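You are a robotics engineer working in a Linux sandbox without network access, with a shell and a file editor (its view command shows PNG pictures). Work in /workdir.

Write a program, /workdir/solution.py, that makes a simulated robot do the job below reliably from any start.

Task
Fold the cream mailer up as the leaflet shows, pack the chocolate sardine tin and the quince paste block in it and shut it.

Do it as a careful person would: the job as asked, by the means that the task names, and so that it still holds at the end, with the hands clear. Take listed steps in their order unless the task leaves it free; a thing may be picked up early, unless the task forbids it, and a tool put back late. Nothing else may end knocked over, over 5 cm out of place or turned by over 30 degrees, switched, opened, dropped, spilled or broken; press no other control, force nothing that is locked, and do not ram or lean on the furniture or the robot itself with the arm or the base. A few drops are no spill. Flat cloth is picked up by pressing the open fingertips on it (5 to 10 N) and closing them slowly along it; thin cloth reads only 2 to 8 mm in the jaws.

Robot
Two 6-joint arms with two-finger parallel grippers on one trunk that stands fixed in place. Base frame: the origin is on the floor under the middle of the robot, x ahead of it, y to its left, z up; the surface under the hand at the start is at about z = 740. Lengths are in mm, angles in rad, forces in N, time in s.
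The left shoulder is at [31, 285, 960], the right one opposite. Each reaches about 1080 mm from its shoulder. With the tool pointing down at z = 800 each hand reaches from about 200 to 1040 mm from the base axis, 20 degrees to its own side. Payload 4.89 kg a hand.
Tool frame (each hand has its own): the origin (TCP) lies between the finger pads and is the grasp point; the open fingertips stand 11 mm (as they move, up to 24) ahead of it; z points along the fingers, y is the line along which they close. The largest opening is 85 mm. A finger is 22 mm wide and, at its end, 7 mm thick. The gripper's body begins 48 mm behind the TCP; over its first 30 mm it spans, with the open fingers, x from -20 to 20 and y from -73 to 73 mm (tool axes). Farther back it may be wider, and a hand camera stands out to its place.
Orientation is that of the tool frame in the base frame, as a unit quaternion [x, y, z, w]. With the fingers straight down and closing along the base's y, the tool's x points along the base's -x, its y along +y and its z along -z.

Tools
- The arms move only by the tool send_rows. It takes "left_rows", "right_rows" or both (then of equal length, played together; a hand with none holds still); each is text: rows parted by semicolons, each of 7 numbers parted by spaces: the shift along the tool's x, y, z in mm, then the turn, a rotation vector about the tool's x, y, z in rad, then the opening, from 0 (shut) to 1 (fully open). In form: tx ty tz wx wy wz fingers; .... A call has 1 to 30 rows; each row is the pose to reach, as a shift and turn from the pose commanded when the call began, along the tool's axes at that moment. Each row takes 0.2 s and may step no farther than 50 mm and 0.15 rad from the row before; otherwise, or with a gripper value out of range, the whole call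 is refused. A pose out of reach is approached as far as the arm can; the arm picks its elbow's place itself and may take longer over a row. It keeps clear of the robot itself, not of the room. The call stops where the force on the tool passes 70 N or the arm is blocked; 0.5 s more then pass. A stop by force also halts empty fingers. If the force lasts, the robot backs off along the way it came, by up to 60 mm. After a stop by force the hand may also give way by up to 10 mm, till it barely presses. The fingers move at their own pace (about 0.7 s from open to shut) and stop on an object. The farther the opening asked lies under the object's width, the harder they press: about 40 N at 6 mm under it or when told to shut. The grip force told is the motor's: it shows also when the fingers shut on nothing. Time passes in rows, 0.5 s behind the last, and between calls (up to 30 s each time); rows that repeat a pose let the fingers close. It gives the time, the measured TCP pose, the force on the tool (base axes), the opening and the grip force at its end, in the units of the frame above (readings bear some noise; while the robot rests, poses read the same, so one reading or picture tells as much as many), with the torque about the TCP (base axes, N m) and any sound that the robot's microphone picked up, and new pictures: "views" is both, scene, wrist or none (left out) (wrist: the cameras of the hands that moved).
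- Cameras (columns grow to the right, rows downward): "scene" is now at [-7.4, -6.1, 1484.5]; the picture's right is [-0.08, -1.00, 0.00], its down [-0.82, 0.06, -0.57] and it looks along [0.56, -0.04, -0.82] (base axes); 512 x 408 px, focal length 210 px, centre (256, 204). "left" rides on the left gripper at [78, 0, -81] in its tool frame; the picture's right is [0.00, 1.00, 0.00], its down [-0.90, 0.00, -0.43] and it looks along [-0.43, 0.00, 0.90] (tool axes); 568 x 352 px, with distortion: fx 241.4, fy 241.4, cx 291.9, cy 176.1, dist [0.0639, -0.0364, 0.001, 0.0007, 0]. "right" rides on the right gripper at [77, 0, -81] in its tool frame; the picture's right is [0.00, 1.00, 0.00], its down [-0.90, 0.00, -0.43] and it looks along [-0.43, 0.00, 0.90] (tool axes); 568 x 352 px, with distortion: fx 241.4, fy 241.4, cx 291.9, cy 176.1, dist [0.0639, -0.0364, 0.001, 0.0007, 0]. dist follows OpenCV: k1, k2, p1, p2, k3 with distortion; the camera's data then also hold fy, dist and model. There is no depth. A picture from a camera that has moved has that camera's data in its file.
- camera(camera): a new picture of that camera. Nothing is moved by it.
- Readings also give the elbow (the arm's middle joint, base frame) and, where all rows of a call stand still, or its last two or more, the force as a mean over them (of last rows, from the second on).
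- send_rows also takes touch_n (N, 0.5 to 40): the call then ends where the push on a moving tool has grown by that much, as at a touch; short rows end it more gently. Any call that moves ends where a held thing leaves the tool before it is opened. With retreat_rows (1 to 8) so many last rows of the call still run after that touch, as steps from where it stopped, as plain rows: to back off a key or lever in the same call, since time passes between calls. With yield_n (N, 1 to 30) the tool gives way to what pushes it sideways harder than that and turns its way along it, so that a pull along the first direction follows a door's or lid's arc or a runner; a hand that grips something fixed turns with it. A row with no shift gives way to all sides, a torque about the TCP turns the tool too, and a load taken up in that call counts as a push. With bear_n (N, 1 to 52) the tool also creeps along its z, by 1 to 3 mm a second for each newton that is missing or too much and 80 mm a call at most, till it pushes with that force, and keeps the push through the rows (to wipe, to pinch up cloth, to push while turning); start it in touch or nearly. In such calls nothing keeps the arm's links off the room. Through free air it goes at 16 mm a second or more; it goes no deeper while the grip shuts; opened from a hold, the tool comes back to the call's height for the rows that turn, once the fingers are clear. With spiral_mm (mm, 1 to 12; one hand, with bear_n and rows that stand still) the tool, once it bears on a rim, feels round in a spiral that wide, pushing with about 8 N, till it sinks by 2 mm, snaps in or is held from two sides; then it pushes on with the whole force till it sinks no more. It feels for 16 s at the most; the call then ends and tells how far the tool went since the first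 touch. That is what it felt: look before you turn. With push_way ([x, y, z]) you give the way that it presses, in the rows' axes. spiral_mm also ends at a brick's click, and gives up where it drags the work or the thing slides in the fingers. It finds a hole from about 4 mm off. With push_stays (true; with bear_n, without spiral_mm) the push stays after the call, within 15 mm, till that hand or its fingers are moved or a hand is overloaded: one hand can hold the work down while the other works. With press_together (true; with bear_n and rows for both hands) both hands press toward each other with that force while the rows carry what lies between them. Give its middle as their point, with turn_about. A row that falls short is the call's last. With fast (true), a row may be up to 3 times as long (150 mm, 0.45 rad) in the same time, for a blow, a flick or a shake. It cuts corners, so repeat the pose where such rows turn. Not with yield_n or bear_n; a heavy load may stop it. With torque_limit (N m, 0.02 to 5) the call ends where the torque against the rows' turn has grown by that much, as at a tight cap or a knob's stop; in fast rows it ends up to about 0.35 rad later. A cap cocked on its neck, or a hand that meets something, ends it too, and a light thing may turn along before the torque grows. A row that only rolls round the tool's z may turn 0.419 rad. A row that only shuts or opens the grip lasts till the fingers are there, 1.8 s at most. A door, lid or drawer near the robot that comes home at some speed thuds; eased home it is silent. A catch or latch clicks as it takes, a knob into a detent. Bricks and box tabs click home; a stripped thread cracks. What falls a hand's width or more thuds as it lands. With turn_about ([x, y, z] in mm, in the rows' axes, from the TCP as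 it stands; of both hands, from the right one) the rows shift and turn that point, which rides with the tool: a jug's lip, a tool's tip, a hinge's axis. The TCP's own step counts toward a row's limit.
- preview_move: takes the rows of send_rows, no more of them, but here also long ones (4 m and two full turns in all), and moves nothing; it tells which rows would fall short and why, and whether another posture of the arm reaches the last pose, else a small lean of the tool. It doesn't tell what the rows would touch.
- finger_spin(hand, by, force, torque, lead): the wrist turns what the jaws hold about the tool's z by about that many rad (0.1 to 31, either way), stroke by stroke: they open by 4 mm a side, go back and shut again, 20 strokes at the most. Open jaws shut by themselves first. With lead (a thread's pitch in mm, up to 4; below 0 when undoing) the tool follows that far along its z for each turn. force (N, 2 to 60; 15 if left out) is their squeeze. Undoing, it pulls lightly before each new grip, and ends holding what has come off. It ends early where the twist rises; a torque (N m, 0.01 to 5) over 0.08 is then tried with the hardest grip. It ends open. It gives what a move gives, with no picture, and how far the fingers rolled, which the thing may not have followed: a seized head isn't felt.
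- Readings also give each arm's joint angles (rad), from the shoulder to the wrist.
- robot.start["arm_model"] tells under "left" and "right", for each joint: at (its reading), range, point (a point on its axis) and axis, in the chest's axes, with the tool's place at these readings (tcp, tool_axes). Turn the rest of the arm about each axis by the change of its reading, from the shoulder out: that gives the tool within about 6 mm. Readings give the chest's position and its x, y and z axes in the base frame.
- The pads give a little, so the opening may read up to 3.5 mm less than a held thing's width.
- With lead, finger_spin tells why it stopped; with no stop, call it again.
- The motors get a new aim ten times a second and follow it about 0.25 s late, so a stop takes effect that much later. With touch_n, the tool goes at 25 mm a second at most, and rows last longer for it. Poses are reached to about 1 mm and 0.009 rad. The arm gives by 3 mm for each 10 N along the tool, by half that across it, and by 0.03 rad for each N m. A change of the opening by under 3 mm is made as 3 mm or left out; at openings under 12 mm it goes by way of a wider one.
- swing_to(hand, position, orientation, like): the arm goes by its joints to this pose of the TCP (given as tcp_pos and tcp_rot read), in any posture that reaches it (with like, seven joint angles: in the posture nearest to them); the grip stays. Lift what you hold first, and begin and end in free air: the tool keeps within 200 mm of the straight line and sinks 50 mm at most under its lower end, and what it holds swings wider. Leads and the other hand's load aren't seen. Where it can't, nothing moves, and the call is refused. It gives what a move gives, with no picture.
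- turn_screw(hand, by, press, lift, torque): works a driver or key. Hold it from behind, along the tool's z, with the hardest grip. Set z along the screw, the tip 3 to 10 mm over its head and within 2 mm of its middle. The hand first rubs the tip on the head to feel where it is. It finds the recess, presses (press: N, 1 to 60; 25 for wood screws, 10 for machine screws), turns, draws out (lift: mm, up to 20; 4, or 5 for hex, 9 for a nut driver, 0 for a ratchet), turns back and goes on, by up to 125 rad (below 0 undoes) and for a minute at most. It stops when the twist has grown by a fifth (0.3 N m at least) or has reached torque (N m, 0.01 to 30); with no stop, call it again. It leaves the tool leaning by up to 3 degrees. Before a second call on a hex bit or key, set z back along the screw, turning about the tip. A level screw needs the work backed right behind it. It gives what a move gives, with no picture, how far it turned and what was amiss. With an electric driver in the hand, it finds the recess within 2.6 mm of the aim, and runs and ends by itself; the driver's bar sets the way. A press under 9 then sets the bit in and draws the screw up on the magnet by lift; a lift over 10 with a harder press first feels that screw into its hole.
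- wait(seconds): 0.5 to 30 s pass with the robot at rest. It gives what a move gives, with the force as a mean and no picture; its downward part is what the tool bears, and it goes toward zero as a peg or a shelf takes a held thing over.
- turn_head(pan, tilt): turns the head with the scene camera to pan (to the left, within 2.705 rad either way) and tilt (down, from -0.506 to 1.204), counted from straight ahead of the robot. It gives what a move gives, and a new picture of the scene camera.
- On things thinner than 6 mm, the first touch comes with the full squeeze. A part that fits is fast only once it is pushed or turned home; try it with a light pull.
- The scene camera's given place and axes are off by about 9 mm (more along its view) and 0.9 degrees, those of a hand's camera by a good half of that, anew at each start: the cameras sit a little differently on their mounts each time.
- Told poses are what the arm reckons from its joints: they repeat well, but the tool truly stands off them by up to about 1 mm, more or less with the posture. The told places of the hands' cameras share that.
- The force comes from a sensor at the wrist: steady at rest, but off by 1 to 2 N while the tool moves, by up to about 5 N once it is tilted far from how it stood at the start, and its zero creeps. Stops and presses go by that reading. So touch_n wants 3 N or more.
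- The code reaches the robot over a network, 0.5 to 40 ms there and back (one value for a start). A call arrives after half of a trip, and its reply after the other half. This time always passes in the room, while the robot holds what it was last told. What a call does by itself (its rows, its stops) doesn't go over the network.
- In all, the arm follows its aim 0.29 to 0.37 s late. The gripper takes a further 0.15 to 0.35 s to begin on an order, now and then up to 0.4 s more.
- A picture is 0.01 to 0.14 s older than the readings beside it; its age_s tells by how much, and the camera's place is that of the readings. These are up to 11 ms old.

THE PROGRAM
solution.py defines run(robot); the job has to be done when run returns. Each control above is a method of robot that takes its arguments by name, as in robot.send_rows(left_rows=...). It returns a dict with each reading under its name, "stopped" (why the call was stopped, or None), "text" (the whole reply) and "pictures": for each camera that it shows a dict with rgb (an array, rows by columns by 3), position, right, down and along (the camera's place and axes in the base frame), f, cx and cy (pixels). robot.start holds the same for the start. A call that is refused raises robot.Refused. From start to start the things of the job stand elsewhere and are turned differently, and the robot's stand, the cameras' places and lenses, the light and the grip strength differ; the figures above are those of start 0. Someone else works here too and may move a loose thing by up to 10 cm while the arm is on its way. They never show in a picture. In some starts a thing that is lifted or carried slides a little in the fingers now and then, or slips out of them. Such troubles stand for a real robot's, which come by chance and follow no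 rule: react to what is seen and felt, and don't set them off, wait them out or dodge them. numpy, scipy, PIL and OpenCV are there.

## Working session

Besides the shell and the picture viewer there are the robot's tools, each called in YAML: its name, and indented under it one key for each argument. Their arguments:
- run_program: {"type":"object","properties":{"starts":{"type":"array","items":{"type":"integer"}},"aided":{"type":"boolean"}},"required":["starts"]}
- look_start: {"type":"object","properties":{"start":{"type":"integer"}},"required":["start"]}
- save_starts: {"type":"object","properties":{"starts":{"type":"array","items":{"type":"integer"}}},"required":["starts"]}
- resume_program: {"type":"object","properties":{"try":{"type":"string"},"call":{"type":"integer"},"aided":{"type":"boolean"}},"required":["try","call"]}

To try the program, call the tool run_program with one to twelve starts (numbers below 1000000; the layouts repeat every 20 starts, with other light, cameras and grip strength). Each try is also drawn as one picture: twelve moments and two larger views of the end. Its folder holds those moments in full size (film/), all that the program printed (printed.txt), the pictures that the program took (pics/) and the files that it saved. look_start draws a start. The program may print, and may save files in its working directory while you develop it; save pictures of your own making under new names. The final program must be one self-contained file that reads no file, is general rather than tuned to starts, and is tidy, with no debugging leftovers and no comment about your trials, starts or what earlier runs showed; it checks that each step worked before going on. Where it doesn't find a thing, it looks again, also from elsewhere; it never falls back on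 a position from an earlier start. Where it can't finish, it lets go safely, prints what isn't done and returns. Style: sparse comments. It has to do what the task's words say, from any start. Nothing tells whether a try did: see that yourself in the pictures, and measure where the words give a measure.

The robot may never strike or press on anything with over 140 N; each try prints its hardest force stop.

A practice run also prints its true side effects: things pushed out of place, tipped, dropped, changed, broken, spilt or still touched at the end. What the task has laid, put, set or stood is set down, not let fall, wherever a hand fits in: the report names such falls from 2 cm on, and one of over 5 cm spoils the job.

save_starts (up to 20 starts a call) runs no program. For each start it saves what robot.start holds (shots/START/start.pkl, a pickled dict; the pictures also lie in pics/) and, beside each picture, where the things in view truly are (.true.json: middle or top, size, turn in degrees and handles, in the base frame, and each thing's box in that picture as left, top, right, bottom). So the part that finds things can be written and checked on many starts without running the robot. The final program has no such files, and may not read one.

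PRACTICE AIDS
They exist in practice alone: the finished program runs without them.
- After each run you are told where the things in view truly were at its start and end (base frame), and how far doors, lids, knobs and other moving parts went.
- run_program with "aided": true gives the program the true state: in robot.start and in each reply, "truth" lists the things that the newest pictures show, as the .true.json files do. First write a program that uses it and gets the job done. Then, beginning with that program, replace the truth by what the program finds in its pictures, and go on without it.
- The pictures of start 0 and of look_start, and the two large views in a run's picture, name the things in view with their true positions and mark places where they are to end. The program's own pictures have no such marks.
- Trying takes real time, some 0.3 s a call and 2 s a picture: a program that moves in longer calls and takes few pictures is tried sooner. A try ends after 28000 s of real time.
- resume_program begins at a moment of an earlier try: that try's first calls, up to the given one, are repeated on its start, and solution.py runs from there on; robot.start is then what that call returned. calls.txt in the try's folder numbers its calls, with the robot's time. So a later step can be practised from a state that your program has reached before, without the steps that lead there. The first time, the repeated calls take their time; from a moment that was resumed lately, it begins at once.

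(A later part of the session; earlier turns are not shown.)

```bash
cd /workdir && cat dev/lib.py && cat mk.sh
```

```text
import time
import numpy as np
from scipy.spatial.transform import Rotation as Rot

HANDS = ('left', 'right')
rad = np.radians
X, Y, Z = np.eye(3)


class Failed(Exception):
    pass


def unit(v):
    v = np.asarray(v, float)
    return v / np.linalg.norm(v)


def turn(axis, deg):
    return Rot.from_rotvec(unit(axis) * rad(deg)).as_matrix()


def hand(lx, ly, cam=180):
    down = turn(Z, cam) @ np.diag([1., -1, -1])
    lean = np.hypot(lx, ly)
    return turn([-ly, lx, 0], lean) @ down if lean else down


def tip_ahead(g):
    return 11 + 0.92 * (np.sqrt(57.15 ** 2 - (42.5 * g - 4.9) ** 2) - 43)


def fmt(v, k=1):
    return '[' + ' '.join('%.*f' % (k, x) for x in v) + ']'


PIVOT = {'front wall': (-59, 0), 'back wall': (59, 0), 'left outer wall': (0, 93), 'right outer wall': (0, -93)}


class Rig:
    def __init__(self, robot):
        self.robot = robot
        self.r = robot.start
        self.aim = {}
        self.n = 0
        self.log = open('log.txt', 'w')
        self.trace = open('trace.txt', 'w')
        self.T = {}
        self.t0 = time.time()
        for h in HANDS:
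            self.sync(h, self.r[h + '_opening'] / 85.2)
        self.note(self.r)

    def note(self, r):
        self.r = r if 'left_tcp_pos' in r else self.r
        self.fresh = set()
        for t in r.get('truth') or []:
            self.T[t['name']] = t
            self.fresh.add(t['name'])

    def sync(self, h, g=None):
        g = self.aim[h][2] if g is None else min(g, 1)
        self.aim[h] = (np.array(self.r[h + '_tcp_pos']), Rot.from_quat(self.r[h + '_tcp_rot']).as_matrix(), g)

    def truth_pose(self):
        m = self.T['cream mailer']
        a, p = [(0, 0)], [m['centre'][:2]]
        for n, q in PIVOT.items():
            if 'cream mailer ' + n in self.fresh:
                a.append(q); p.append(self.T['cream mailer ' + n]['pivot'][:2])
        a, p = np.array(a, float) @ [1, 1j], np.array(p) @ [1, 1j]
        w = ((p - p.mean()) * np.conj(a - a.mean())).sum() + 8000 * np.exp(1j * rad(m['yaw'] + 90))
        o = p.mean() - w / abs(w) * a.mean()
        return np.array([o.real, o.imag, 740]), np.degrees(np.angle(w))

    def frame(self):
        self.o, yaw = self.truth_pose()
        self.M = turn(Z, yaw)

    def yaw(self):
        return np.degrees(np.arctan2(self.M[1, 0], self.M[0, 0]))

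    def angle(self, name):
        return self.T['cream mailer ' + name]['now']

    def at(self, tip, R, g=0):
        R = self.M @ R
        return self.o + self.M @ np.asarray(tip, float) - R[:, 2] * tip_ahead(g), R, g

    def tip(self, h):
        R = Rot.from_quat(self.r[h + '_tcp_rot']).as_matrix()
        p = np.array(self.r[h + '_tcp_pos']) + R[:, 2] * tip_ahead(self.aim[h][2])
        return self.M.T @ (p - self.o)

    def force(self, h):
        return self.M.T @ np.array(self.r.get(h + '_mean force', self.r[h + '_contact_force']))

    def move(self, step=45, spin=0.14, rest=0, **kw):
        paths = {h: kw.pop(h) for h in HANDS if h in kw}
        paths = {h: [w] if isinstance(w, tuple) else list(w) for h, w in paths.items()}
        rows = {h: [] for h in paths}
        last = {h: self.aim[h] for h in paths}
        for i in range(max(map(len, paths.values()))):
            goal = {h: w[min(i, len(w) - 1)] for h, w in paths.items()}
            w = {h: Rot.from_matrix(last[h][1].T @ goal[h][1]).as_rotvec() for h in paths}
            n = max(int(max(np.linalg.norm(goal[h][0] - last[h][0]) / step, np.linalg.norm(w[h]) / spin) - 1e-6) + 1 for h in paths)
            for h in paths:
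                (p0, R0, g0), (p1, R1, g1) = last[h], goal[h]
                for k in np.arange(1, n + 1) / n:
                    rows[h].append((p0 + (p1 - p0) * k, R0 @ Rot.from_rotvec(w[h] * k).as_matrix(), g0 + (g1 - g0) * k))
            last = goal
        for h in paths:
            rows[h] += [rows[h][-1]] * rest
        views = kw.pop('views', None)
        while any(rows.values()):
            n = min(30, len(next(iter(rows.values()))))
            for h in paths:
                n = min([n] + [i for i, q in enumerate(rows[h][:n]) if Rot.from_matrix(self.aim[h][1].T @ q[1]).magnitude() > 2.6])
            args = dict(kw)
            for h in paths:
                p0, R0, _ = self.aim[h]
                args[h + '_rows'] = ';'.join(' '.join('%.4f' % v for v in np.r_[R0.T @ (p - p0), Rot.from_matrix(R0.T @ R).as_rotvec(), g]) for p, R, g in rows[h][:n])
                self.aim[h] = rows[h][n - 1]
            for i in range(n):
                q = [rows[h][i] if h in paths else self.aim[h] for h in HANDS]
                self.trace.write(' '.join('%.3f' % v for v in np.concatenate([[self.n + 1]] + [np.r_[self.M.T @ (p + R[:, 2] * tip_ahead(g) - self.o), Rot.from_matrix(self.M.T @ R).as_rotvec(), g] for p, R, g in q])) + '\n')
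            self.trace.flush()
            for h in paths:
                rows[h] = rows[h][n:]
            if views and not any(rows.values()):
                args['views'] = views
            r = self.robot.send_rows(**args)
            self.record(r)
            short = 'out of reach' in r['text']
            if r['stopped'] or short or 'bear_n' in kw:
                for h in HANDS if r['stopped'] else paths:
                    self.sync(h)
            if short:
                raise Failed('out of reach')
            if r['stopped']:
                if 'touch_n' not in kw and 'left the tool' not in r['stopped']:
                    raise Failed(r['stopped'])
                return r['stopped']

    def record(self, r):
        self.n += 1
        self.note(r)
        self.log.write('--- call %d\n%s\n' % (self.n, r['text']))
        self.log.flush()
        for l in r['text'].split('\n'):
            if ('sound' in l or 'reach' in l or 'stopped' in l or 'heard' in l or 'click' in l):
                print('  #%d %s' % (self.n, l[:200]))

    def wait(self, s):
        while s > 0:
            self.record(self.robot.wait(seconds=min(s, 30)))
            s -= 30

    def cam(self, name):
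        r = self.robot.camera(camera=name)
        self.record(r)
        return r['pictures'][name]

    def show(self, tag='', hands=HANDS):
        short = lambda n: ''.join(w[0] for w in n.split()[2:]) if 'lid wing' not in n else n.split()[2][0] + 'wing'
        a = ' '.join('%s=%.0f' % (short(n), self.T[n]['now']) for n in sorted(self.fresh) if 'now' in self.T[n] and abs(self.T[n]['now']) > 0.6)
        o, yaw = self.truth_pose()
        d = self.M.T @ (o - self.o)
        dy = yaw - np.degrees(np.arctan2(self.M[1, 0], self.M[0, 0]))
        print('#%d %.0fs %s ' % (self.n, self.r['time'], tag) + ' '.join('%s%s F%s' % (h[0].upper(), fmt(self.tip(h)), fmt(self.force(h))) for h in hands) + ' M%s t%.0f ' % (fmt([d[0], d[1], dy]), self.T['cream mailer']['tilt']) + a)


class Crease:
    def __init__(self, point, flat, up):
        self.point, self.flat, self.up = (np.array(v, float) for v in (point, flat, up))

    def along(self, a):
        return self.flat * np.cos(rad(a)) + self.up * np.sin(rad(a))

    def behind(self, a, r, R, gap=0):
        m = self.along(a + 90)
        return self.point + r * self.along(a) - (1.5 + gap + 11 * abs(m @ R[:, 0]) + 6.5 * abs(m @ R[:, 1])) * m
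#!/bin/bash
cat "$@" > /workdir/solution.py
```

```bash
cd /workdir && cat dev/job.py && cat dev/e10.py
```

```text
SIDE = {'left': 1, 'right': -1}


def ramp(v, a, b):
    return float(np.clip((v - a) / (b - a), 0, 1))


def park(b, h, z=190):
    s = SIDE[h]
    return b.at([30, 220 * s, z], hand(8, 15 * s, 180 - 45 * s))


def back_off(b, h, d):
    p, R, g = b.aim[h]
    return p - R[:, 2] * d, R, g


def press(b, h, xy, R, n=42, high=110, **others):
    p = np.array([*xy, -5.])
    b.move(**{h: [b.at([*xy, high], R), b.at([*xy, 15], R)]}, **others, rest=1)
    zero = b.force(h)[2]
    b.move(**{h: b.at(p, R)}, step=5, rest=1)
    p[2] -= np.clip((n - b.force(h)[2] + zero) / 2.7, -3, 8)
    b.move(**{h: b.at(p, R)}, step=3, rest=1)


def catch_edge(b, h, edge, out, R, push=6.5):
    p = np.array([*edge, 0.]) + out * (11 * abs(out @ R[:, 0]) + 6.5 * abs(out @ R[:, 1]))
    b.move(**{h: [b.at(p + out * 12 + 15 * Z, R), b.at(p + out * 4 + 5 * Z, R)]}, rest=2)
    zero = b.force(h)
    b.move(**{h: b.at(p + out * 4 - 1.5 * Z, R)}, step=3, rest=2)
    floor = b.tip(h)[2]
    for _ in range(4):
        q = p + out * 6 + (floor + 0.8) * Z
        b.move(**{h: [b.at(b.tip(h) + 3 * Z, R), b.at(q + out * 5 + Z, R), b.at(q + out * 5, R), b.at(q + out * 2.5, R), b.at(q, R)]}, rest=1)
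        tr = 'floor %.1f' % floor
        for _ in range(14):
            z, f = b.tip(h)[2] - floor, (b.force(h) - zero) @ out
            tr += ' %.1f/%.0f' % (z, f)
            if f > 2 and z > 1.5:
                break
            if f > push - 1:
                print(tr)
                return q, zero
            q[2] += np.clip(0.15 - z, -0.8, 0.4) * 0.7
            q -= out * (2 if (q - p) @ out > 2.5 else 1.2 if f < 1.5 else min(1.2, (push - f) / 4 + 0.2))
            b.move(**{h: b.at(q, R)}, rest=1)
        print(tr)
    raise Failed('the edge of the flap was not felt')


def rise(radius, top, step=6):
    s = np.r_[1, 2, 3.5, 5.5, 8, np.arange(12, rad(top) * radius, step)]
    return np.degrees(s / radius)


WING, WING_OUT = np.array([229.3, 99.6, 0]), unit([0.947, 0.321, 0])


def wing_hand(lean):
    return turn(Y, lean) @ hand(0, 0, 109 - 19 * ramp(lean, 10, 45))


def break_lid(b):
    R0 = wing_hand(-2)
    press(b, 'right', (-15, 20), hand(-22, -13), left=[b.at([170, 110, 110], R0), b.at(WING + WING_OUT * 20 + 30 * Z, R0)])
    p, _ = catch_edge(b, 'left', WING[:2], WING_OUT, R0, 6)
    c = Crease(p - WING_OUT * 6.5 - 170 * X + 1.2 * Z, X, Z)
    path = []
    for a in rise(170, 37):
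        R = wing_hand(-2 + 47 * ramp(a, 8, 32))
        r = 170 - 0.8 * ramp(a, 0, 0.7) - 6 * ramp(a, 3, 36) ** 1.4
        path.append(b.at(c.point + r * c.along(a) - 1.2 * c.along(a + 90) + R @ R0.T @ WING_OUT * 6.5, R))
    b.move(left=path, rest=3); b.show('broke', ['left'])
    b.move(left=[b.at([232, 101, 75], wing_hand(35)), b.at([255, 105, 30], wing_hand(22))]); b.show('rest', ['left'])


def scoop(b, hinge, top):
    R = wing_hand(22)
    start = WING + [-1, 0, 2]
    reach = start[0] - hinge
    c = Crease([hinge, WING[1], 1.5], X, Z)
    path = [b.at(start + [18, 3, 4], R), b.at(start + [8, 0, 2], R), b.at(start + [3, 0, 2], R)]
    for a in np.r_[np.degrees(np.array([3, 8, 16, 26, 38]) / reach), np.linspace(np.degrees(52 / reach), top, 10)]:
        s = rad(a) * reach
        R = wing_hand(22 + 28 * ramp(s, 0, 52))
        edge = c.point + (reach - 3 - 12 * ramp(s, 5, 130)) * c.along(a) + 4 * c.along(a + 90)
        path.append(b.at(edge + 6.5 * R[:, 1] * np.sign(R[0, 1]), R))
    return path


def square_up(b, edge, board):
    o0, yaw0 = b.o.copy(), b.yaw()
    x = np.clip(400 + 0.6 * max(o0[1] - 200, 0), edge + 75, edge + 106)
    flap = np.array([[u, -v, 0] for u in (-56, 56) for v in (170, 205, 238)] + [[u, -238, 0] for u in (-28, 0, 28)] + [[u, -144, 0] for u in (-110, 110, 178, 213)])

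    def pose(k, dy):
        return o0 + np.array([x - o0[0], dy, 0]) * k, turn(Z, yaw0 * (1 - k))

    def room(k, dy):
        o, M = pose(k, dy)
        q = (o + flap @ M.T - board[0]) @ turn(Z, board[1])
        return np.linalg.norm(np.maximum(abs(q[:, :2]) - board[2], 0), axis=1).min()

    dy = next((d for d in range(0, 70, 10) if all(room(k, d) > min(room(0, 0) - 3 + 30 * k, 25) for k in np.linspace(0, 1, 9))), 70)
    print('target', x, dy, room(0, 0), room(1, dy))
    R = hand(0, 0)
    spot = {'left': np.array([67, 180, 0.]), 'right': np.array([71.5, -151.5, 0])}
    off = {h: np.array([9, 7 * SIDE[h], 0]) for h in HANDS}
    b.move(**{h: [b.at(spot[h] + off[h] + z * Z, R) for z in (130, 12, 5)] for h in HANDS}, rest=1)
    b.move(**{h: b.at(spot[h] + off[h] - 1.5 * Z, R) for h in HANDS}, step=3, rest=2)
    floor = {h: b.tip(h)[2] for h in HANDS}
    z = {h: floor[h] + 1.2 for h in HANDS}
    b.move(**{h: [b.at(spot[h] + off[h] + (z[h] + 2) * Z, R), b.at(spot[h] + off[h] * 0.6 + z[h] * Z, R), b.at(spot[h] + z[h] * Z, R)] for h in HANDS}, rest=1)
    n = int((o0[0] - x + 3 * abs(yaw0)) / 55) + 1
    for i in range(n):
        paths = {h: [] for h in HANDS}
        for h in HANDS:
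            z[h] += 0.7 * np.clip(floor[h] + 1.2 - b.tip(h)[2], -1, 1)
        for k in np.linspace(i / n, (i + 1) / n, 6)[1:]:
            b.o, b.M = pose(k, dy)
            for h in HANDS:
                paths[h].append(b.at(spot[h] + z[h] * Z, R))
        b.move(**paths)
    b.move(**{h: [b.at(spot[h] + off[h] * 0.3 + (z[h] + 1) * Z, R), b.at(spot[h] + off[h] + 130 * Z, R)] for h in HANDS}); b.show('off')


def front_wall(b):
    y = -38
    R = hand(-8, -6)
    b.move(right=b.at([-150, y - 30, 110], R), left=b.at([25, 30, 110], hand(18, 22)))
    press(b, 'left', (22, 5), hand(18, 22), high=60, right=[b.at([-148, y, 50], R), b.at([-143, y, -11], R)])
    b.show('hold')
    c = Crease([-59, y, 1.5], -X, Z)
    zero, p = b.force('right'), np.array([-142, y, -11.])
    while p[0] < -128 and (f := (zero - b.force('right'))[0]) < 5:
        p[0] += 1.5 if f < 1.5 else 0.7
        b.move(right=b.at(p, R))
    grab = R.T @ (c.point + 69 * c.flat - p)
    path = []
    for a in np.r_[2, 5, 9, np.linspace(14, 139, 18), 142]:
        R = hand(-8 - 17 * ramp(a, 5, 60), -6 - 6 * ramp(a, 20, 75))
        low = c.point + (69 - 1.5 * ramp(a, 0, 20)) * c.along(a) - R @ grab
        k = ramp(a, 50, 72)
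        path.append(b.at(low * (1 - k) + k * c.behind(a, 55, R, -1), R))
    b.move(right=path[:5]); b.show('under', ['right'])
    b.move(right=path[5:10]); b.show('mid', ['right'])
    b.move(right=path[10:], rest=2); b.show('over')
    b.wait(5)
    b.move(right=path[:11:-2]); b.show('rest', ['right'])
    release(b, 'left', right=b.at([-120, -30, 110], hand(-15, -12)))


def back_wall(b):
    path = scoop(b, 59, 78)
    b.move(left=path[:8]); b.show('scoop', ['left'])
    b.move(left=path[8:]); b.show('up', ['left'])
    R = hand(52, 10, 90)
    c = Crease([59, 30, 1.5], X, Z)
    b.move(left=[b.at(c.behind(78, 105, R) + 15 * Y, R)], step=15); b.show('down', ['left'])
    b.move(left=[b.at(c.behind(74, 69, R), R), b.at(c.behind(78, 53, R), R)], step=15); b.show('down')
    path = [b.at(c.behind(a, 53, R), R) for a in np.r_[54:139:7, 143, 148, 153, 158, 162, 166, 170]]
    b.move(left=path[4:9]); b.show('mid')
    b.move(left=path[9:], rest=2); b.show('over')
    b.wait(5)
    b.move(left=path[::-2]); b.show('rest', [])
    b.move(left=[b.at([165, 40, 90], R), b.at([185, 190, 150], hand(25, 10, 90)), b.at([110, 240, 190], hand(10, 10, 110))], views='both'); b.show('off')
    release(b, 'right')


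def hold(b, h, **others):
    s = SIDE[h]
    press(b, h, (0, 35 * s), hand(5 * s, 22 * s), **others)


def release(b, h, **others):
    p, R, g = b.aim[h]
    p = p + (b.r[h + '_tcp_pos'][2] + 3 - p[2]) * Z
    b.move(**{h: [(p, R, g), (p + 40 * Z, R, g), (p + 40 * Z - R[:, 2] * 75, R, g)]}, **others)
    if np.linalg.norm(b.aim[h][0] - b.r[h + '_tcp_pos']) > 4:
        b.sync(h)


BACK_EAR = [(-78, 46, 30, 20, 26), (-45, 38, 48, 5, 24), (-15, 28, 52, 15, 24), (25, 9, 48, 30, 24), (90, 2, 36, 30, 26), (160, -7, 34, 15, 26)]
FRONT_EAR = {'left': [(-45, 17, 20, 30, 48), (0, 16, 30, 30, 36), (35, 13, 31, 25, 29), (90, 6, 30, 15, 27), (135, 6, 34, 5, 27), (160, 12, 36, 0, 26)],
             'right': [(-45, -3, 28, 20, 28), (0, -5, 36, 20, 20), (35, -3, 36, 20, 20), (90, 4, 34, 15, 24), (135, 6, 34, 5, 27), (160, 12, 36, 0, 26)]}


def ear(b, h, w, wall):
    s, keys = SIDE[h], np.array(BACK_EAR if w > 0 else FRONT_EAR[h], float)
    c = Crease([59 * w, 90 * s, 1.5], w * X, Z)

    def pose(a, off=0):
        lx, ly, cam, up = (np.interp(a, keys[:, 0], k) for k in keys.T[1:])
        R = hand(lx, ly * s, 180 - cam * s)
        return b.at(Crease(c.point + up * c.along(wall), s * Y, c.along(wall + 90)).behind(a, 42 - 5 * ramp(a, 20, 90), R) + off, R)

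    first = keys[0, 0]
    way_in = [pose(first, np.array([55, 75 * s, 50])), pose(first, np.array([30, 15 * s, 10]))] if w > 0 else [pose(first, [25, 45 * s, 60]), pose(first, 52 * Z)]
    b.move(**{h: way_in + [pose(first)]})
    b.move(**{h: [pose(a) for a in np.linspace(first, 10, 8)[1:]]})
    b.move(**{h: [pose(a) for a in np.linspace(22, 160, 12)]}, rest=3); b.show('over')
    b.wait(4)
    b.move(**{h: [pose(a) for a in (135, 110, 85)] + [pose(75), pose(70, 70 * s * Y + 25 * Z)]}); b.show('rest', [h])


def ears(b, h):
    ear(b, h, 1, 84)
    ear(b, h, -1, 88 if h == 'left' else 78)


def on_front(wall, down=0):
    return Crease([-59, -25, 1.5 - down], -X, Z).point + 34 * turn(Y, wall - 90) @ Z, turn(Y, wall - 90) @ hand(0, -22, 270)


def wide(b, tip, R, g):
    return *b.at(tip, R)[:2], g


def take_front(b):
    p, R = on_front(80)
    b.move(right=wide(b, p - 85 * R[:, 2], R, 0.5))
    b.move(right=wide(b, p, R, 0.5))
    b.move(right=b.at(p, R))
    b.move(right=[b.at(*on_front(88)), b.at(*on_front(88, 5))], step=3); b.show('pinch')


def leave_front(b):
    p, R = on_front(90)
    b.move(right=b.at(p, R))
    b.move(right=wide(b, p, R, 0.4))
    b.move(right=wide(b, p + 85 * Z, R, 0.4)); b.show('off', ['right'])


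def break_sides(b):
    p, R = on_front(90)
    b.move(right=b.at(p, R), left=(np.array([420, 280, 1170.]), hand(0, 0), 0))
    for s in (1, -1):
        o = np.array([0, 93 * s, 1.5])
        path = [b.at(o + turn(X, -a * s) @ (p - o) + (1 + a / 4.5) * Z, turn(X, -a * s) @ R) for a in range(0, 41, 5)]
        b.move(right=path, rest=4); b.show('rolled', ['right'])
        b.move(right=path[::-1] + [b.at(p, R)])
    b.move(right=b.at(*on_front(91, 5)), step=3); b.show('down', ['right'])


def behind_wing(b, d, off=0):
    k = ramp(d, 15, 100)
    R = hand(42 - 20 * k, 55 - 8 * k, 165)
    return b.at(Crease([61, 125, 70], X, Z).behind(d, 66, R) + off, R)


def raise_lid(b, tops):
    b.move(left=[behind_wing(b, 12, [20, 90, 45]), behind_wing(b, 12, [10, 30, 0]), behind_wing(b, 12)])
    for top in tops:
        b.move(left=[behind_wing(b, d) for d in np.linspace(25, top, 8)], rest=3); b.show('lid %d' % top, ['left'])
        b.wait(3)
        b.move(left=[behind_wing(b, d) for d in np.linspace(top, 30, 5)]); b.show('rest', [])
    b.move(left=behind_wing(b, 35, [0, 90, 45]))


def side_wall(b, h):
    s = SIDE[h]

    def pose(y, z, lean, w=0):
        R = hand(0, lean * s)
        return b.at(np.array([0, y * s, z]) + R[:, 1] * s * w / 2, R, w / 85)

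    def arc(y, z, r, a, off):
        a = rad(a)
        return y + r * np.cos(a) + off * np.sin(a), z + r * np.sin(a) - off * np.cos(a)

    def astride(w, lean, z=21):
        R = hand(0, lean * s)
        return b.at(np.array([0, (95 - 36 * np.sin(rad(lean))) * s, z]) - R[:, 1] * s * w / 2, R, w / 85)

    b.move(**{h: [pose(255, 100, 30), pose(250, 14, 34), pose(235, 13, 36), pose(222, 13, 40)]})
    b.move(**{h: [pose(*arc(93, 1.5, 124, a, 7), 40) for a in (11, 16, 24, 33, 42, 51, 60)] +
              [pose(*arc(93, 1.5, 122, a, 8), 40 - 18 * k, 62 * k) for a, k in zip((66, 72, 78, 84, 90, 96), np.linspace(1 / 6, 1, 6))]}, rest=2); b.show('up', [h])
    roll = [pose(*arc(93, 70.5, 50 + 5 * k, 90 + 90 * k, 8 - 6.5 * ramp(k, 0.2, 0.8)), 22 - 7 * k, 62) for k in np.linspace(0.2, 1, 9)]
    b.move(**{h: roll + [pose(36, 62, 13, 62), pose(35, 52, 10, 62), pose(34, 42, 6, 62), pose(34, 32, 3, 62)]}); b.show('down', [h])
    b.move(**{h: [astride(58, -4, 24)] + [astride(w, -12) for w in (50, 45, 40, 36, 32, 28, 25)]}, rest=2); b.show('w25', [h])
    b.move(**{h: [(*astride(w, lean)[:2], 0) for w, lean in ((18, -12), (18, -12), (18, -12), (14, -6), (10, 0))]}, rest=2); b.show('shut %.1f' % b.r[h + '_opening'], [h])
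    b.move(**{h: (*astride(10, 0)[:2], 0.3)})
    b.move(**{h: (*astride(10, 0, 95)[:2], 0.3)})
    R = hand(0, 0)
    b.move(**{h: [b.at([0, 87 * s, z], R) for z in (95, 95, 95, 78)]})
    b.move(**{h: b.at([0, 87 * s, 64.5], R)}, step=3, rest=2); b.show('press', [h])
    b.move(**{h: b.at([0, 87 * s, 115], R)}); b.show('off', [h])


def take_side(b, h):
    p, R = np.array([-33, 89.5 * SIDE[h], 38]), hand(0, 0)
    b.move(**{h: wide(b, p + 80 * Z, R, 0.4)})
    b.move(**{h: wide(b, p, R, 0.4)})
    b.move(**{h: wide(b, p, R, 0)})
    b.move(**{h: wide(b, p - 3 * Z, R, 0)}, step=3); b.show('side', [h])


def leave_side(b, h):
    p, R = np.array([-33, 89.5 * SIDE[h], 38]), hand(0, 0)
    b.move(**{h: wide(b, p, R, 0)})
    b.move(**{h: wide(b, p, R, 0.35)})
    b.move(**{h: wide(b, p + 85 * Z, R, 0.35)})


def grasp_pose(centre, yaw, up, g):
    R = hand(0, 0, (yaw - 110) % 180 + 110)
    return np.array([*centre[:2], 740 + up]) - R[:, 2] * tip_ahead(0.66), R, g


def pack(b, name, width, spot, cam):
    t = b.T[name]
    yaw = t['yaw'] + (0 if t['size'][0] > t['size'][1] else 90)
    print(name, t['size'], yaw)
    b.move(right=[b.at([0, -200, 170], hand(0, 0)), grasp_pose(t['centre'], yaw, 130, 1)], views='both')
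    t = b.T[name]
    b.move(right=grasp_pose(t['centre'], yaw, 16, 0.95))
    b.move(right=grasp_pose(t['centre'], yaw, 16, (width - 6) / 85), rest=2)
    print('grip', b.r['right_opening'], b.r['right_grip_force'])
    g = (width - 6) / 85
    b.move(right=grasp_pose(t['centre'], yaw, 130, g), rest=2)
    print('weight', b.force('right'))
    R = hand(0, 0, cam)
    over = lambda z, g=g: (*b.at([spot[0], spot[1], z], R, 0.66)[:2], g)
    b.move(right=[(*b.at([spot[0] - 15, -170, 130], R, 0.66)[:2], g), over(125)], views='both')
    b.move(right=over(spot[2] + 8 + 10))
    b.move(right=over(spot[2] + 8 - 4), step=3, touch_n=4); b.show('down', ['right'])
    z = b.tip('right')[2]
    b.move(right=(*b.aim['right'][:2], (width + 8) / 85))
    b.move(right=over(125, (width + 8) / 85), views='both')
    print(b.M.T @ (b.T[name]['centre'] - b.o), b.T[name]['yaw'])


EDGES = {451231: 261, 559164: 380, 367135: 236, 478121: 333, 391104: 245, 444214: 262, 551276: 378, 426219: 255, 502290: 340, 450080: 275}


def run(robot):
    b = Rig(robot); b.frame()
    try:
        m, t, q = b.T['cream mailer'], b.T['chocolate sardine tin'], b.T['quince paste block']
        t = dict(centre=(np.array(t['centre']) + q['centre']) / 2, yaw=t['yaw'] + 4, size=[140, 180])
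        square_up(b, EDGES[int(m['centre'][0] * 1000 + m['centre'][1])], (np.array(t['centre']), t['yaw'], np.array(t['size'][:2]) / 2)); b.frame()
        front_wall(b); b.frame()
        break_lid(b)
        back_wall(b); b.frame()
        hold(b, 'left', right=park(b, 'right', 120)); b.frame()
        ears(b, 'right')
        release(b, 'left', right=b.at([-60, -140, 130], hand(0, -15, 240))); b.frame()
        take_front(b); b.frame()
        ears(b, 'left')
        break_sides(b); b.frame()
        b.move(left=park(b, 'left'))
        side_wall(b, 'left')
    except Failed as e:
        print('failed', e)
    print('real', time.time() - b.t0)


def run(robot):
    b = Rig(robot); b.frame()
    b.aim['right'] = b.at(*on_front(91, 5))
    try:
        take_side(b, 'left')
        leave_front(b)
        side_wall(b, 'right')
        leave_side(b, 'left')
        b.move(left=park(b, 'left'), views='both'); b.frame()
        pack(b, 'quince paste block', 55, (2, 0, 3), 180)
        pack(b, 'chocolate sardine tin', 58, (-8, 0, 24), 270)
        b.move(right=park(b, 'right'), views='both'); b.show('packed', [])
    except Failed as e:
        print('failed', e)
    print('real', time.time() - b.t0)
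```

```bash
cd /workdir && ls . dev runs
```

```text
.:
dev
dump.py
dump2.py
lg.py
mk.sh
mont.py
pics
runs
shots
solution.py
start0

dev:
chain.py
dry.py
e1.py
e10.py
e2.py
e3.py
e4.py
e5.py
e6.py
e7.py
e8.py
e9.py
g1.py
g10.py
g11.py
g12.py
g2.py
g3.py
g4.py
g5.py
g6.py
g7.py
g8.py
g9.py
geo.py
job.py
job_old27.py
lib.py
ortho.py
replay.py
s1.py

runs:
002_start13
003_start13
004_start13
005_start13
006_start13
007_start13
008_start13
009_start13
010_start13
011_start13
012_start13
013_start13
014_start13
015_start13
016_start1
017_start1
017_start11
017_start12
017_start4
018_start1
019_start1
020_start1
020_start11
021_start1
021_start4
022_start1
022_start4
023_start1
023_start4
024_start12
024_start4
025_start12
026_start12
026_start4
027_start12
027_start4
028_start12
028_start7
029_start12
029_start4
030_start12
031_start12
032_start12
033_start11
033_start4
034_start4
035_start12
035_start4
036_start4
037_start4
038_start4
039_start4
040_start4
041_start4
```

resume_program:
  try: "041_start4"
  call: 122
  aided: true

```text
start 4: the program ran to its end; ended at 335 s after 40 calls; force stops 0; side effects: none; picture: runs/042_start4/film.png
truly, at the start (base frame, mm): cream mailer middle [367.0, 135.0, 741.0], turned -96.0 degrees; chocolate sardine tin middle [404.0, -269.0, 758.0], turned -128.0 degrees; cream mailer inside top [371.0, 135.0, 743.0], turned -96.0 degrees; quince paste block middle [326.0, -217.0, 758.0], turned -121.0 degrees; cream mailer left lid wing middle [562.0, 224.0, 741.0], turned to 0.0 degrees (shut 90.0, open 0.0); cream mailer left back ear middle [470.0, 242.0, 741.0], turned to 0.0 degrees (shut 90.0, open 0.0); cream mailer lid middle [551.0, 117.0, 741.0], turned to -0.0 degrees (shut 90.0, open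 0.0); cream mailer back wall middle [460.0, 126.0, 741.0], turned to -0.0 degrees (shut 90.0, open 0.0); cream mailer left outer wall middle [379.0, 262.0, 741.0], turned to -0.0 degrees (shut 90.0, open 0.0); cream mailer tuck flap middle [639.0, 109.0, 741.0], turned to -0.0 degrees (shut 90.0, open 0.0); cream mailer left wall top middle [383.0, 300.0, 741.0], turned to 0.0 degrees (shut 90.0, open 0.0); cream mailer left inner wall middle [386.0, 337.0, 741.0], turned to 0.0 degrees (shut 90.0, open 0.0); cream mailer right lid wing middle [541.0, 10.0, 741.0], turned to 0.0 degrees (shut 90.0, open 0.0); cream mailer right back ear middle [447.0, 10.0, 741.0], turned to 0.0 degrees (shut 90.0, open 0.0); leaflet middle [802.0, 117.0, 873.0], turned -90.0 degrees; cream mailer left front ear middle [286.0, 260.0, 741.0], turned to -0.0 degrees (shut 90.0, open 0.0)
truly, at the end (base frame, mm): cream mailer middle [346.0, 135.0, 741.0], turned -90.0 degrees; chocolate sardine tin middle [338.0, 135.0, 774.0], turned -90.0 degrees; cream mailer inside top [350.0, 135.0, 743.0], turned -90.0 degrees; quince paste block middle [349.0, 135.0, 753.0], turned 180.0 degrees; cream mailer right lid wing middle [416.0, 28.0, 867.0], turned to -0.0 degrees (shut 90.0, open 0.0); cream mailer left lid wing middle [414.0, 243.0, 867.0], turned to 1.3 degrees (shut 90.0, open 0.0); cream mailer right wall top middle [346.0, 45.0, 811.0], turned to 89.6 degrees (shut 90.0, open 0.0); cream mailer left wall top middle [345.0, 225.0, 810.0], turned to 93.1 degrees (shut 90.0, open 0.0); cream mailer right outer wall middle [346.0, 42.0, 776.0], turned to 89.6 degrees (shut 90.0, open 0.0); cream mailer left outer wall middle [345.0, 229.0, 776.0], turned to 89.6 degrees (shut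 90.0, open 0.0); cream mailer right back ear middle [378.0, 45.0, 774.0], turned to 89.5 degrees (shut 90.0, open 0.0); cream mailer left back ear middle [377.0, 225.0, 774.0], turned to 89.5 degrees (shut 90.0, open 0.0); cream mailer right inner wall middle [346.0, 49.0, 777.0], turned to 89.8 degrees (shut 90.0, open 0.0); cream mailer left inner wall middle [345.0, 222.0, 776.0], turned to 86.3 degrees (shut 90.0, open 0.0); cream mailer tuck flap middle [432.0, 136.0, 953.0], turned to -0.0 degrees (shut 90.0, open 0.0); cream mailer right front ear middle [314.0, 45.0, 775.0], turned to 89.5 degrees (shut 90.0, open 0.0)
truly, parts that move: cream mailer left lid wing turns from 90 (shut) to 0 (open) degrees: 0 at the start, 0 to 1.3 on the way, 1.3 at the end; cream mailer left back ear turns from 90 (shut) to 0 (open) degrees: 0 at the start, 0 to 89.8 on the way, 89.5 at the end; cream mailer lid turns from 90 (shut) to 0 (open) degrees: -0 at the start, -11.9 to -0 on the way, -11.9 at the end; cream mailer back wall turns from 90 (shut) to 0 (open) degrees: -0 at the start, -0 to 90.9 on the way, 90.7 at the end; cream mailer left outer wall turns from 90 (shut) to 0 (open) degrees: -0 at the start, -0 to 90.2 on the way, 89.6 at the end; cream mailer tuck flap turns from 90 (shut) to 0 (open) degrees: -0 at the start, -0 to -0 on the way, -0 at the end; cream mailer left wall top turns from 90 (shut) to 0 (open) degrees: 0 at the start, 0 to 94.9 on the way, 93.1 at the end; cream mailer left inner wall turns from 90 (shut) to 0 (open) degrees: 0 at the start, 0 to 102.6 on the way, 86.3 at the end
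#4 266s side L[-33.1 90.0 38.0] F[-3.5 1.2 12.7] M[0.0 0.0 -0.0] t0 bw=91 fw=91 lbe=90 liw=86 lwing=1 low=90 lwt=94 l=-12 rbe=91 rfe=89 row=12 rwt=1
#7 269s off R[-59.1 -26.2 121.7] F[0.5 0.1 -0.4] M[-0.1 -0.2 -0.0] t0 bw=91 fw=90 lbe=90 liw=86 lwing=1 low=90 lwt=94 l=-12 rbe=91 rfe=89
#9 277s up R[-1.0 -117.9 112.1] F[0.6 -0.8 -0.1] M[0.5 -0.7 0.1] t0 fw=90 lbe=90 liw=86 lwing=1 low=90 lwt=94 rbe=91 rfe=90 riw=6 row=90 rwt=7
#10 280s down R[-0.5 -65.5 31.6] F[-0.4 0.6 2.4] M[0.8 -0.6 0.3] t0 bw=91 fw=90 lbe=90 liw=86 low=90 lwt=94 rbe=91 rfe=90 riw=26 row=90 rwt=99
#11 283s w25 R[-0.6 -90.1 20.0] F[-0.8 2.6 3.6] M[0.6 -0.6 0.1] t0 bw=91 fw=90 lbe=90 liw=86 low=90 lwt=94 rbe=90 rfe=90 riw=95 row=90 rwt=75
#12 286s shut 9.1 R[-0.7 -90.8 21.5] F[-0.2 0.6 -1.3] M[0.6 -1.0 -0.0] t0 bw=91 fw=90 lbe=90 liw=86 low=90 lwt=94 rbe=90 rfe=90 riw=110 row=90 rwt=70
  #16 heard: click, click
#16 292s press R[-1.0 -86.7 71.3] F[-5.4 -1.5 18.2] M[0.5 -1.0 0.0] t0 fw=90 lbe=90 liw=86 low=90 lwt=94 l=-12 rbe=90 rfe=90 riw=90 row=90 rwt=90
#17 293s off R[-0.6 -88.0 115.2] F[-0.7 -0.8 0.1] M[0.5 -1.0 0.0] t0 fw=90 lbe=90 liw=86 low=90 lwt=94 l=-12 rbe=90 rfe=90 riw=90 row=90 rwt=90
quince paste block [85.0, 55.0, 21.0] -121.0
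grip 54.7 19.2
weight [-0.69 -0.32 -0.85]
  #28 stopped in row 5 (right hand): the force on the tool changed by as much as was asked; the commanded pose now lies on the row's line, as far along as the tool got
#28 313s down R[1.7 -0.4 10.2] F[-0.2 0.6 0.6] M[-0.2 0.0 0.2] t0 bw=91 fw=90 liw=86 lwing=1 low=90 lwt=93 l=-12 rbe=90 rfe=90 riw=90 row=90 rwt=90
[ 3.  0. 13.] 180.0
chocolate sardine tin [106.0, 58.0, 21.0] -128.0
grip 57.9 19.5
weight [-0.71  0.09 -0.44]
  #37 stopped in row 5 (right hand): the force on the tool changed by as much as was asked; the commanded pose now lies on the row's line, as far along as the tool got
#37 330s down R[-7.4 -0.3 31.5] F[0.1 0.0 0.4] M[-0.2 0.0 0.2] t0 bw=91 fw=90 liw=86 lwing=1 low=90 lwt=93 l=-12 rbe=90 rfe=90 riw=90 row=90 rwt=90
[-8.  0. 34.] -90.0
#40 335s packed  M[-0.3 0.0 0.2] t0 lbe=90 liw=86 lwing=1 low=90 lwt=93 rbe=90 rfe=90 riw=90 row=90 rwt=90
real 111.50610995292664
```

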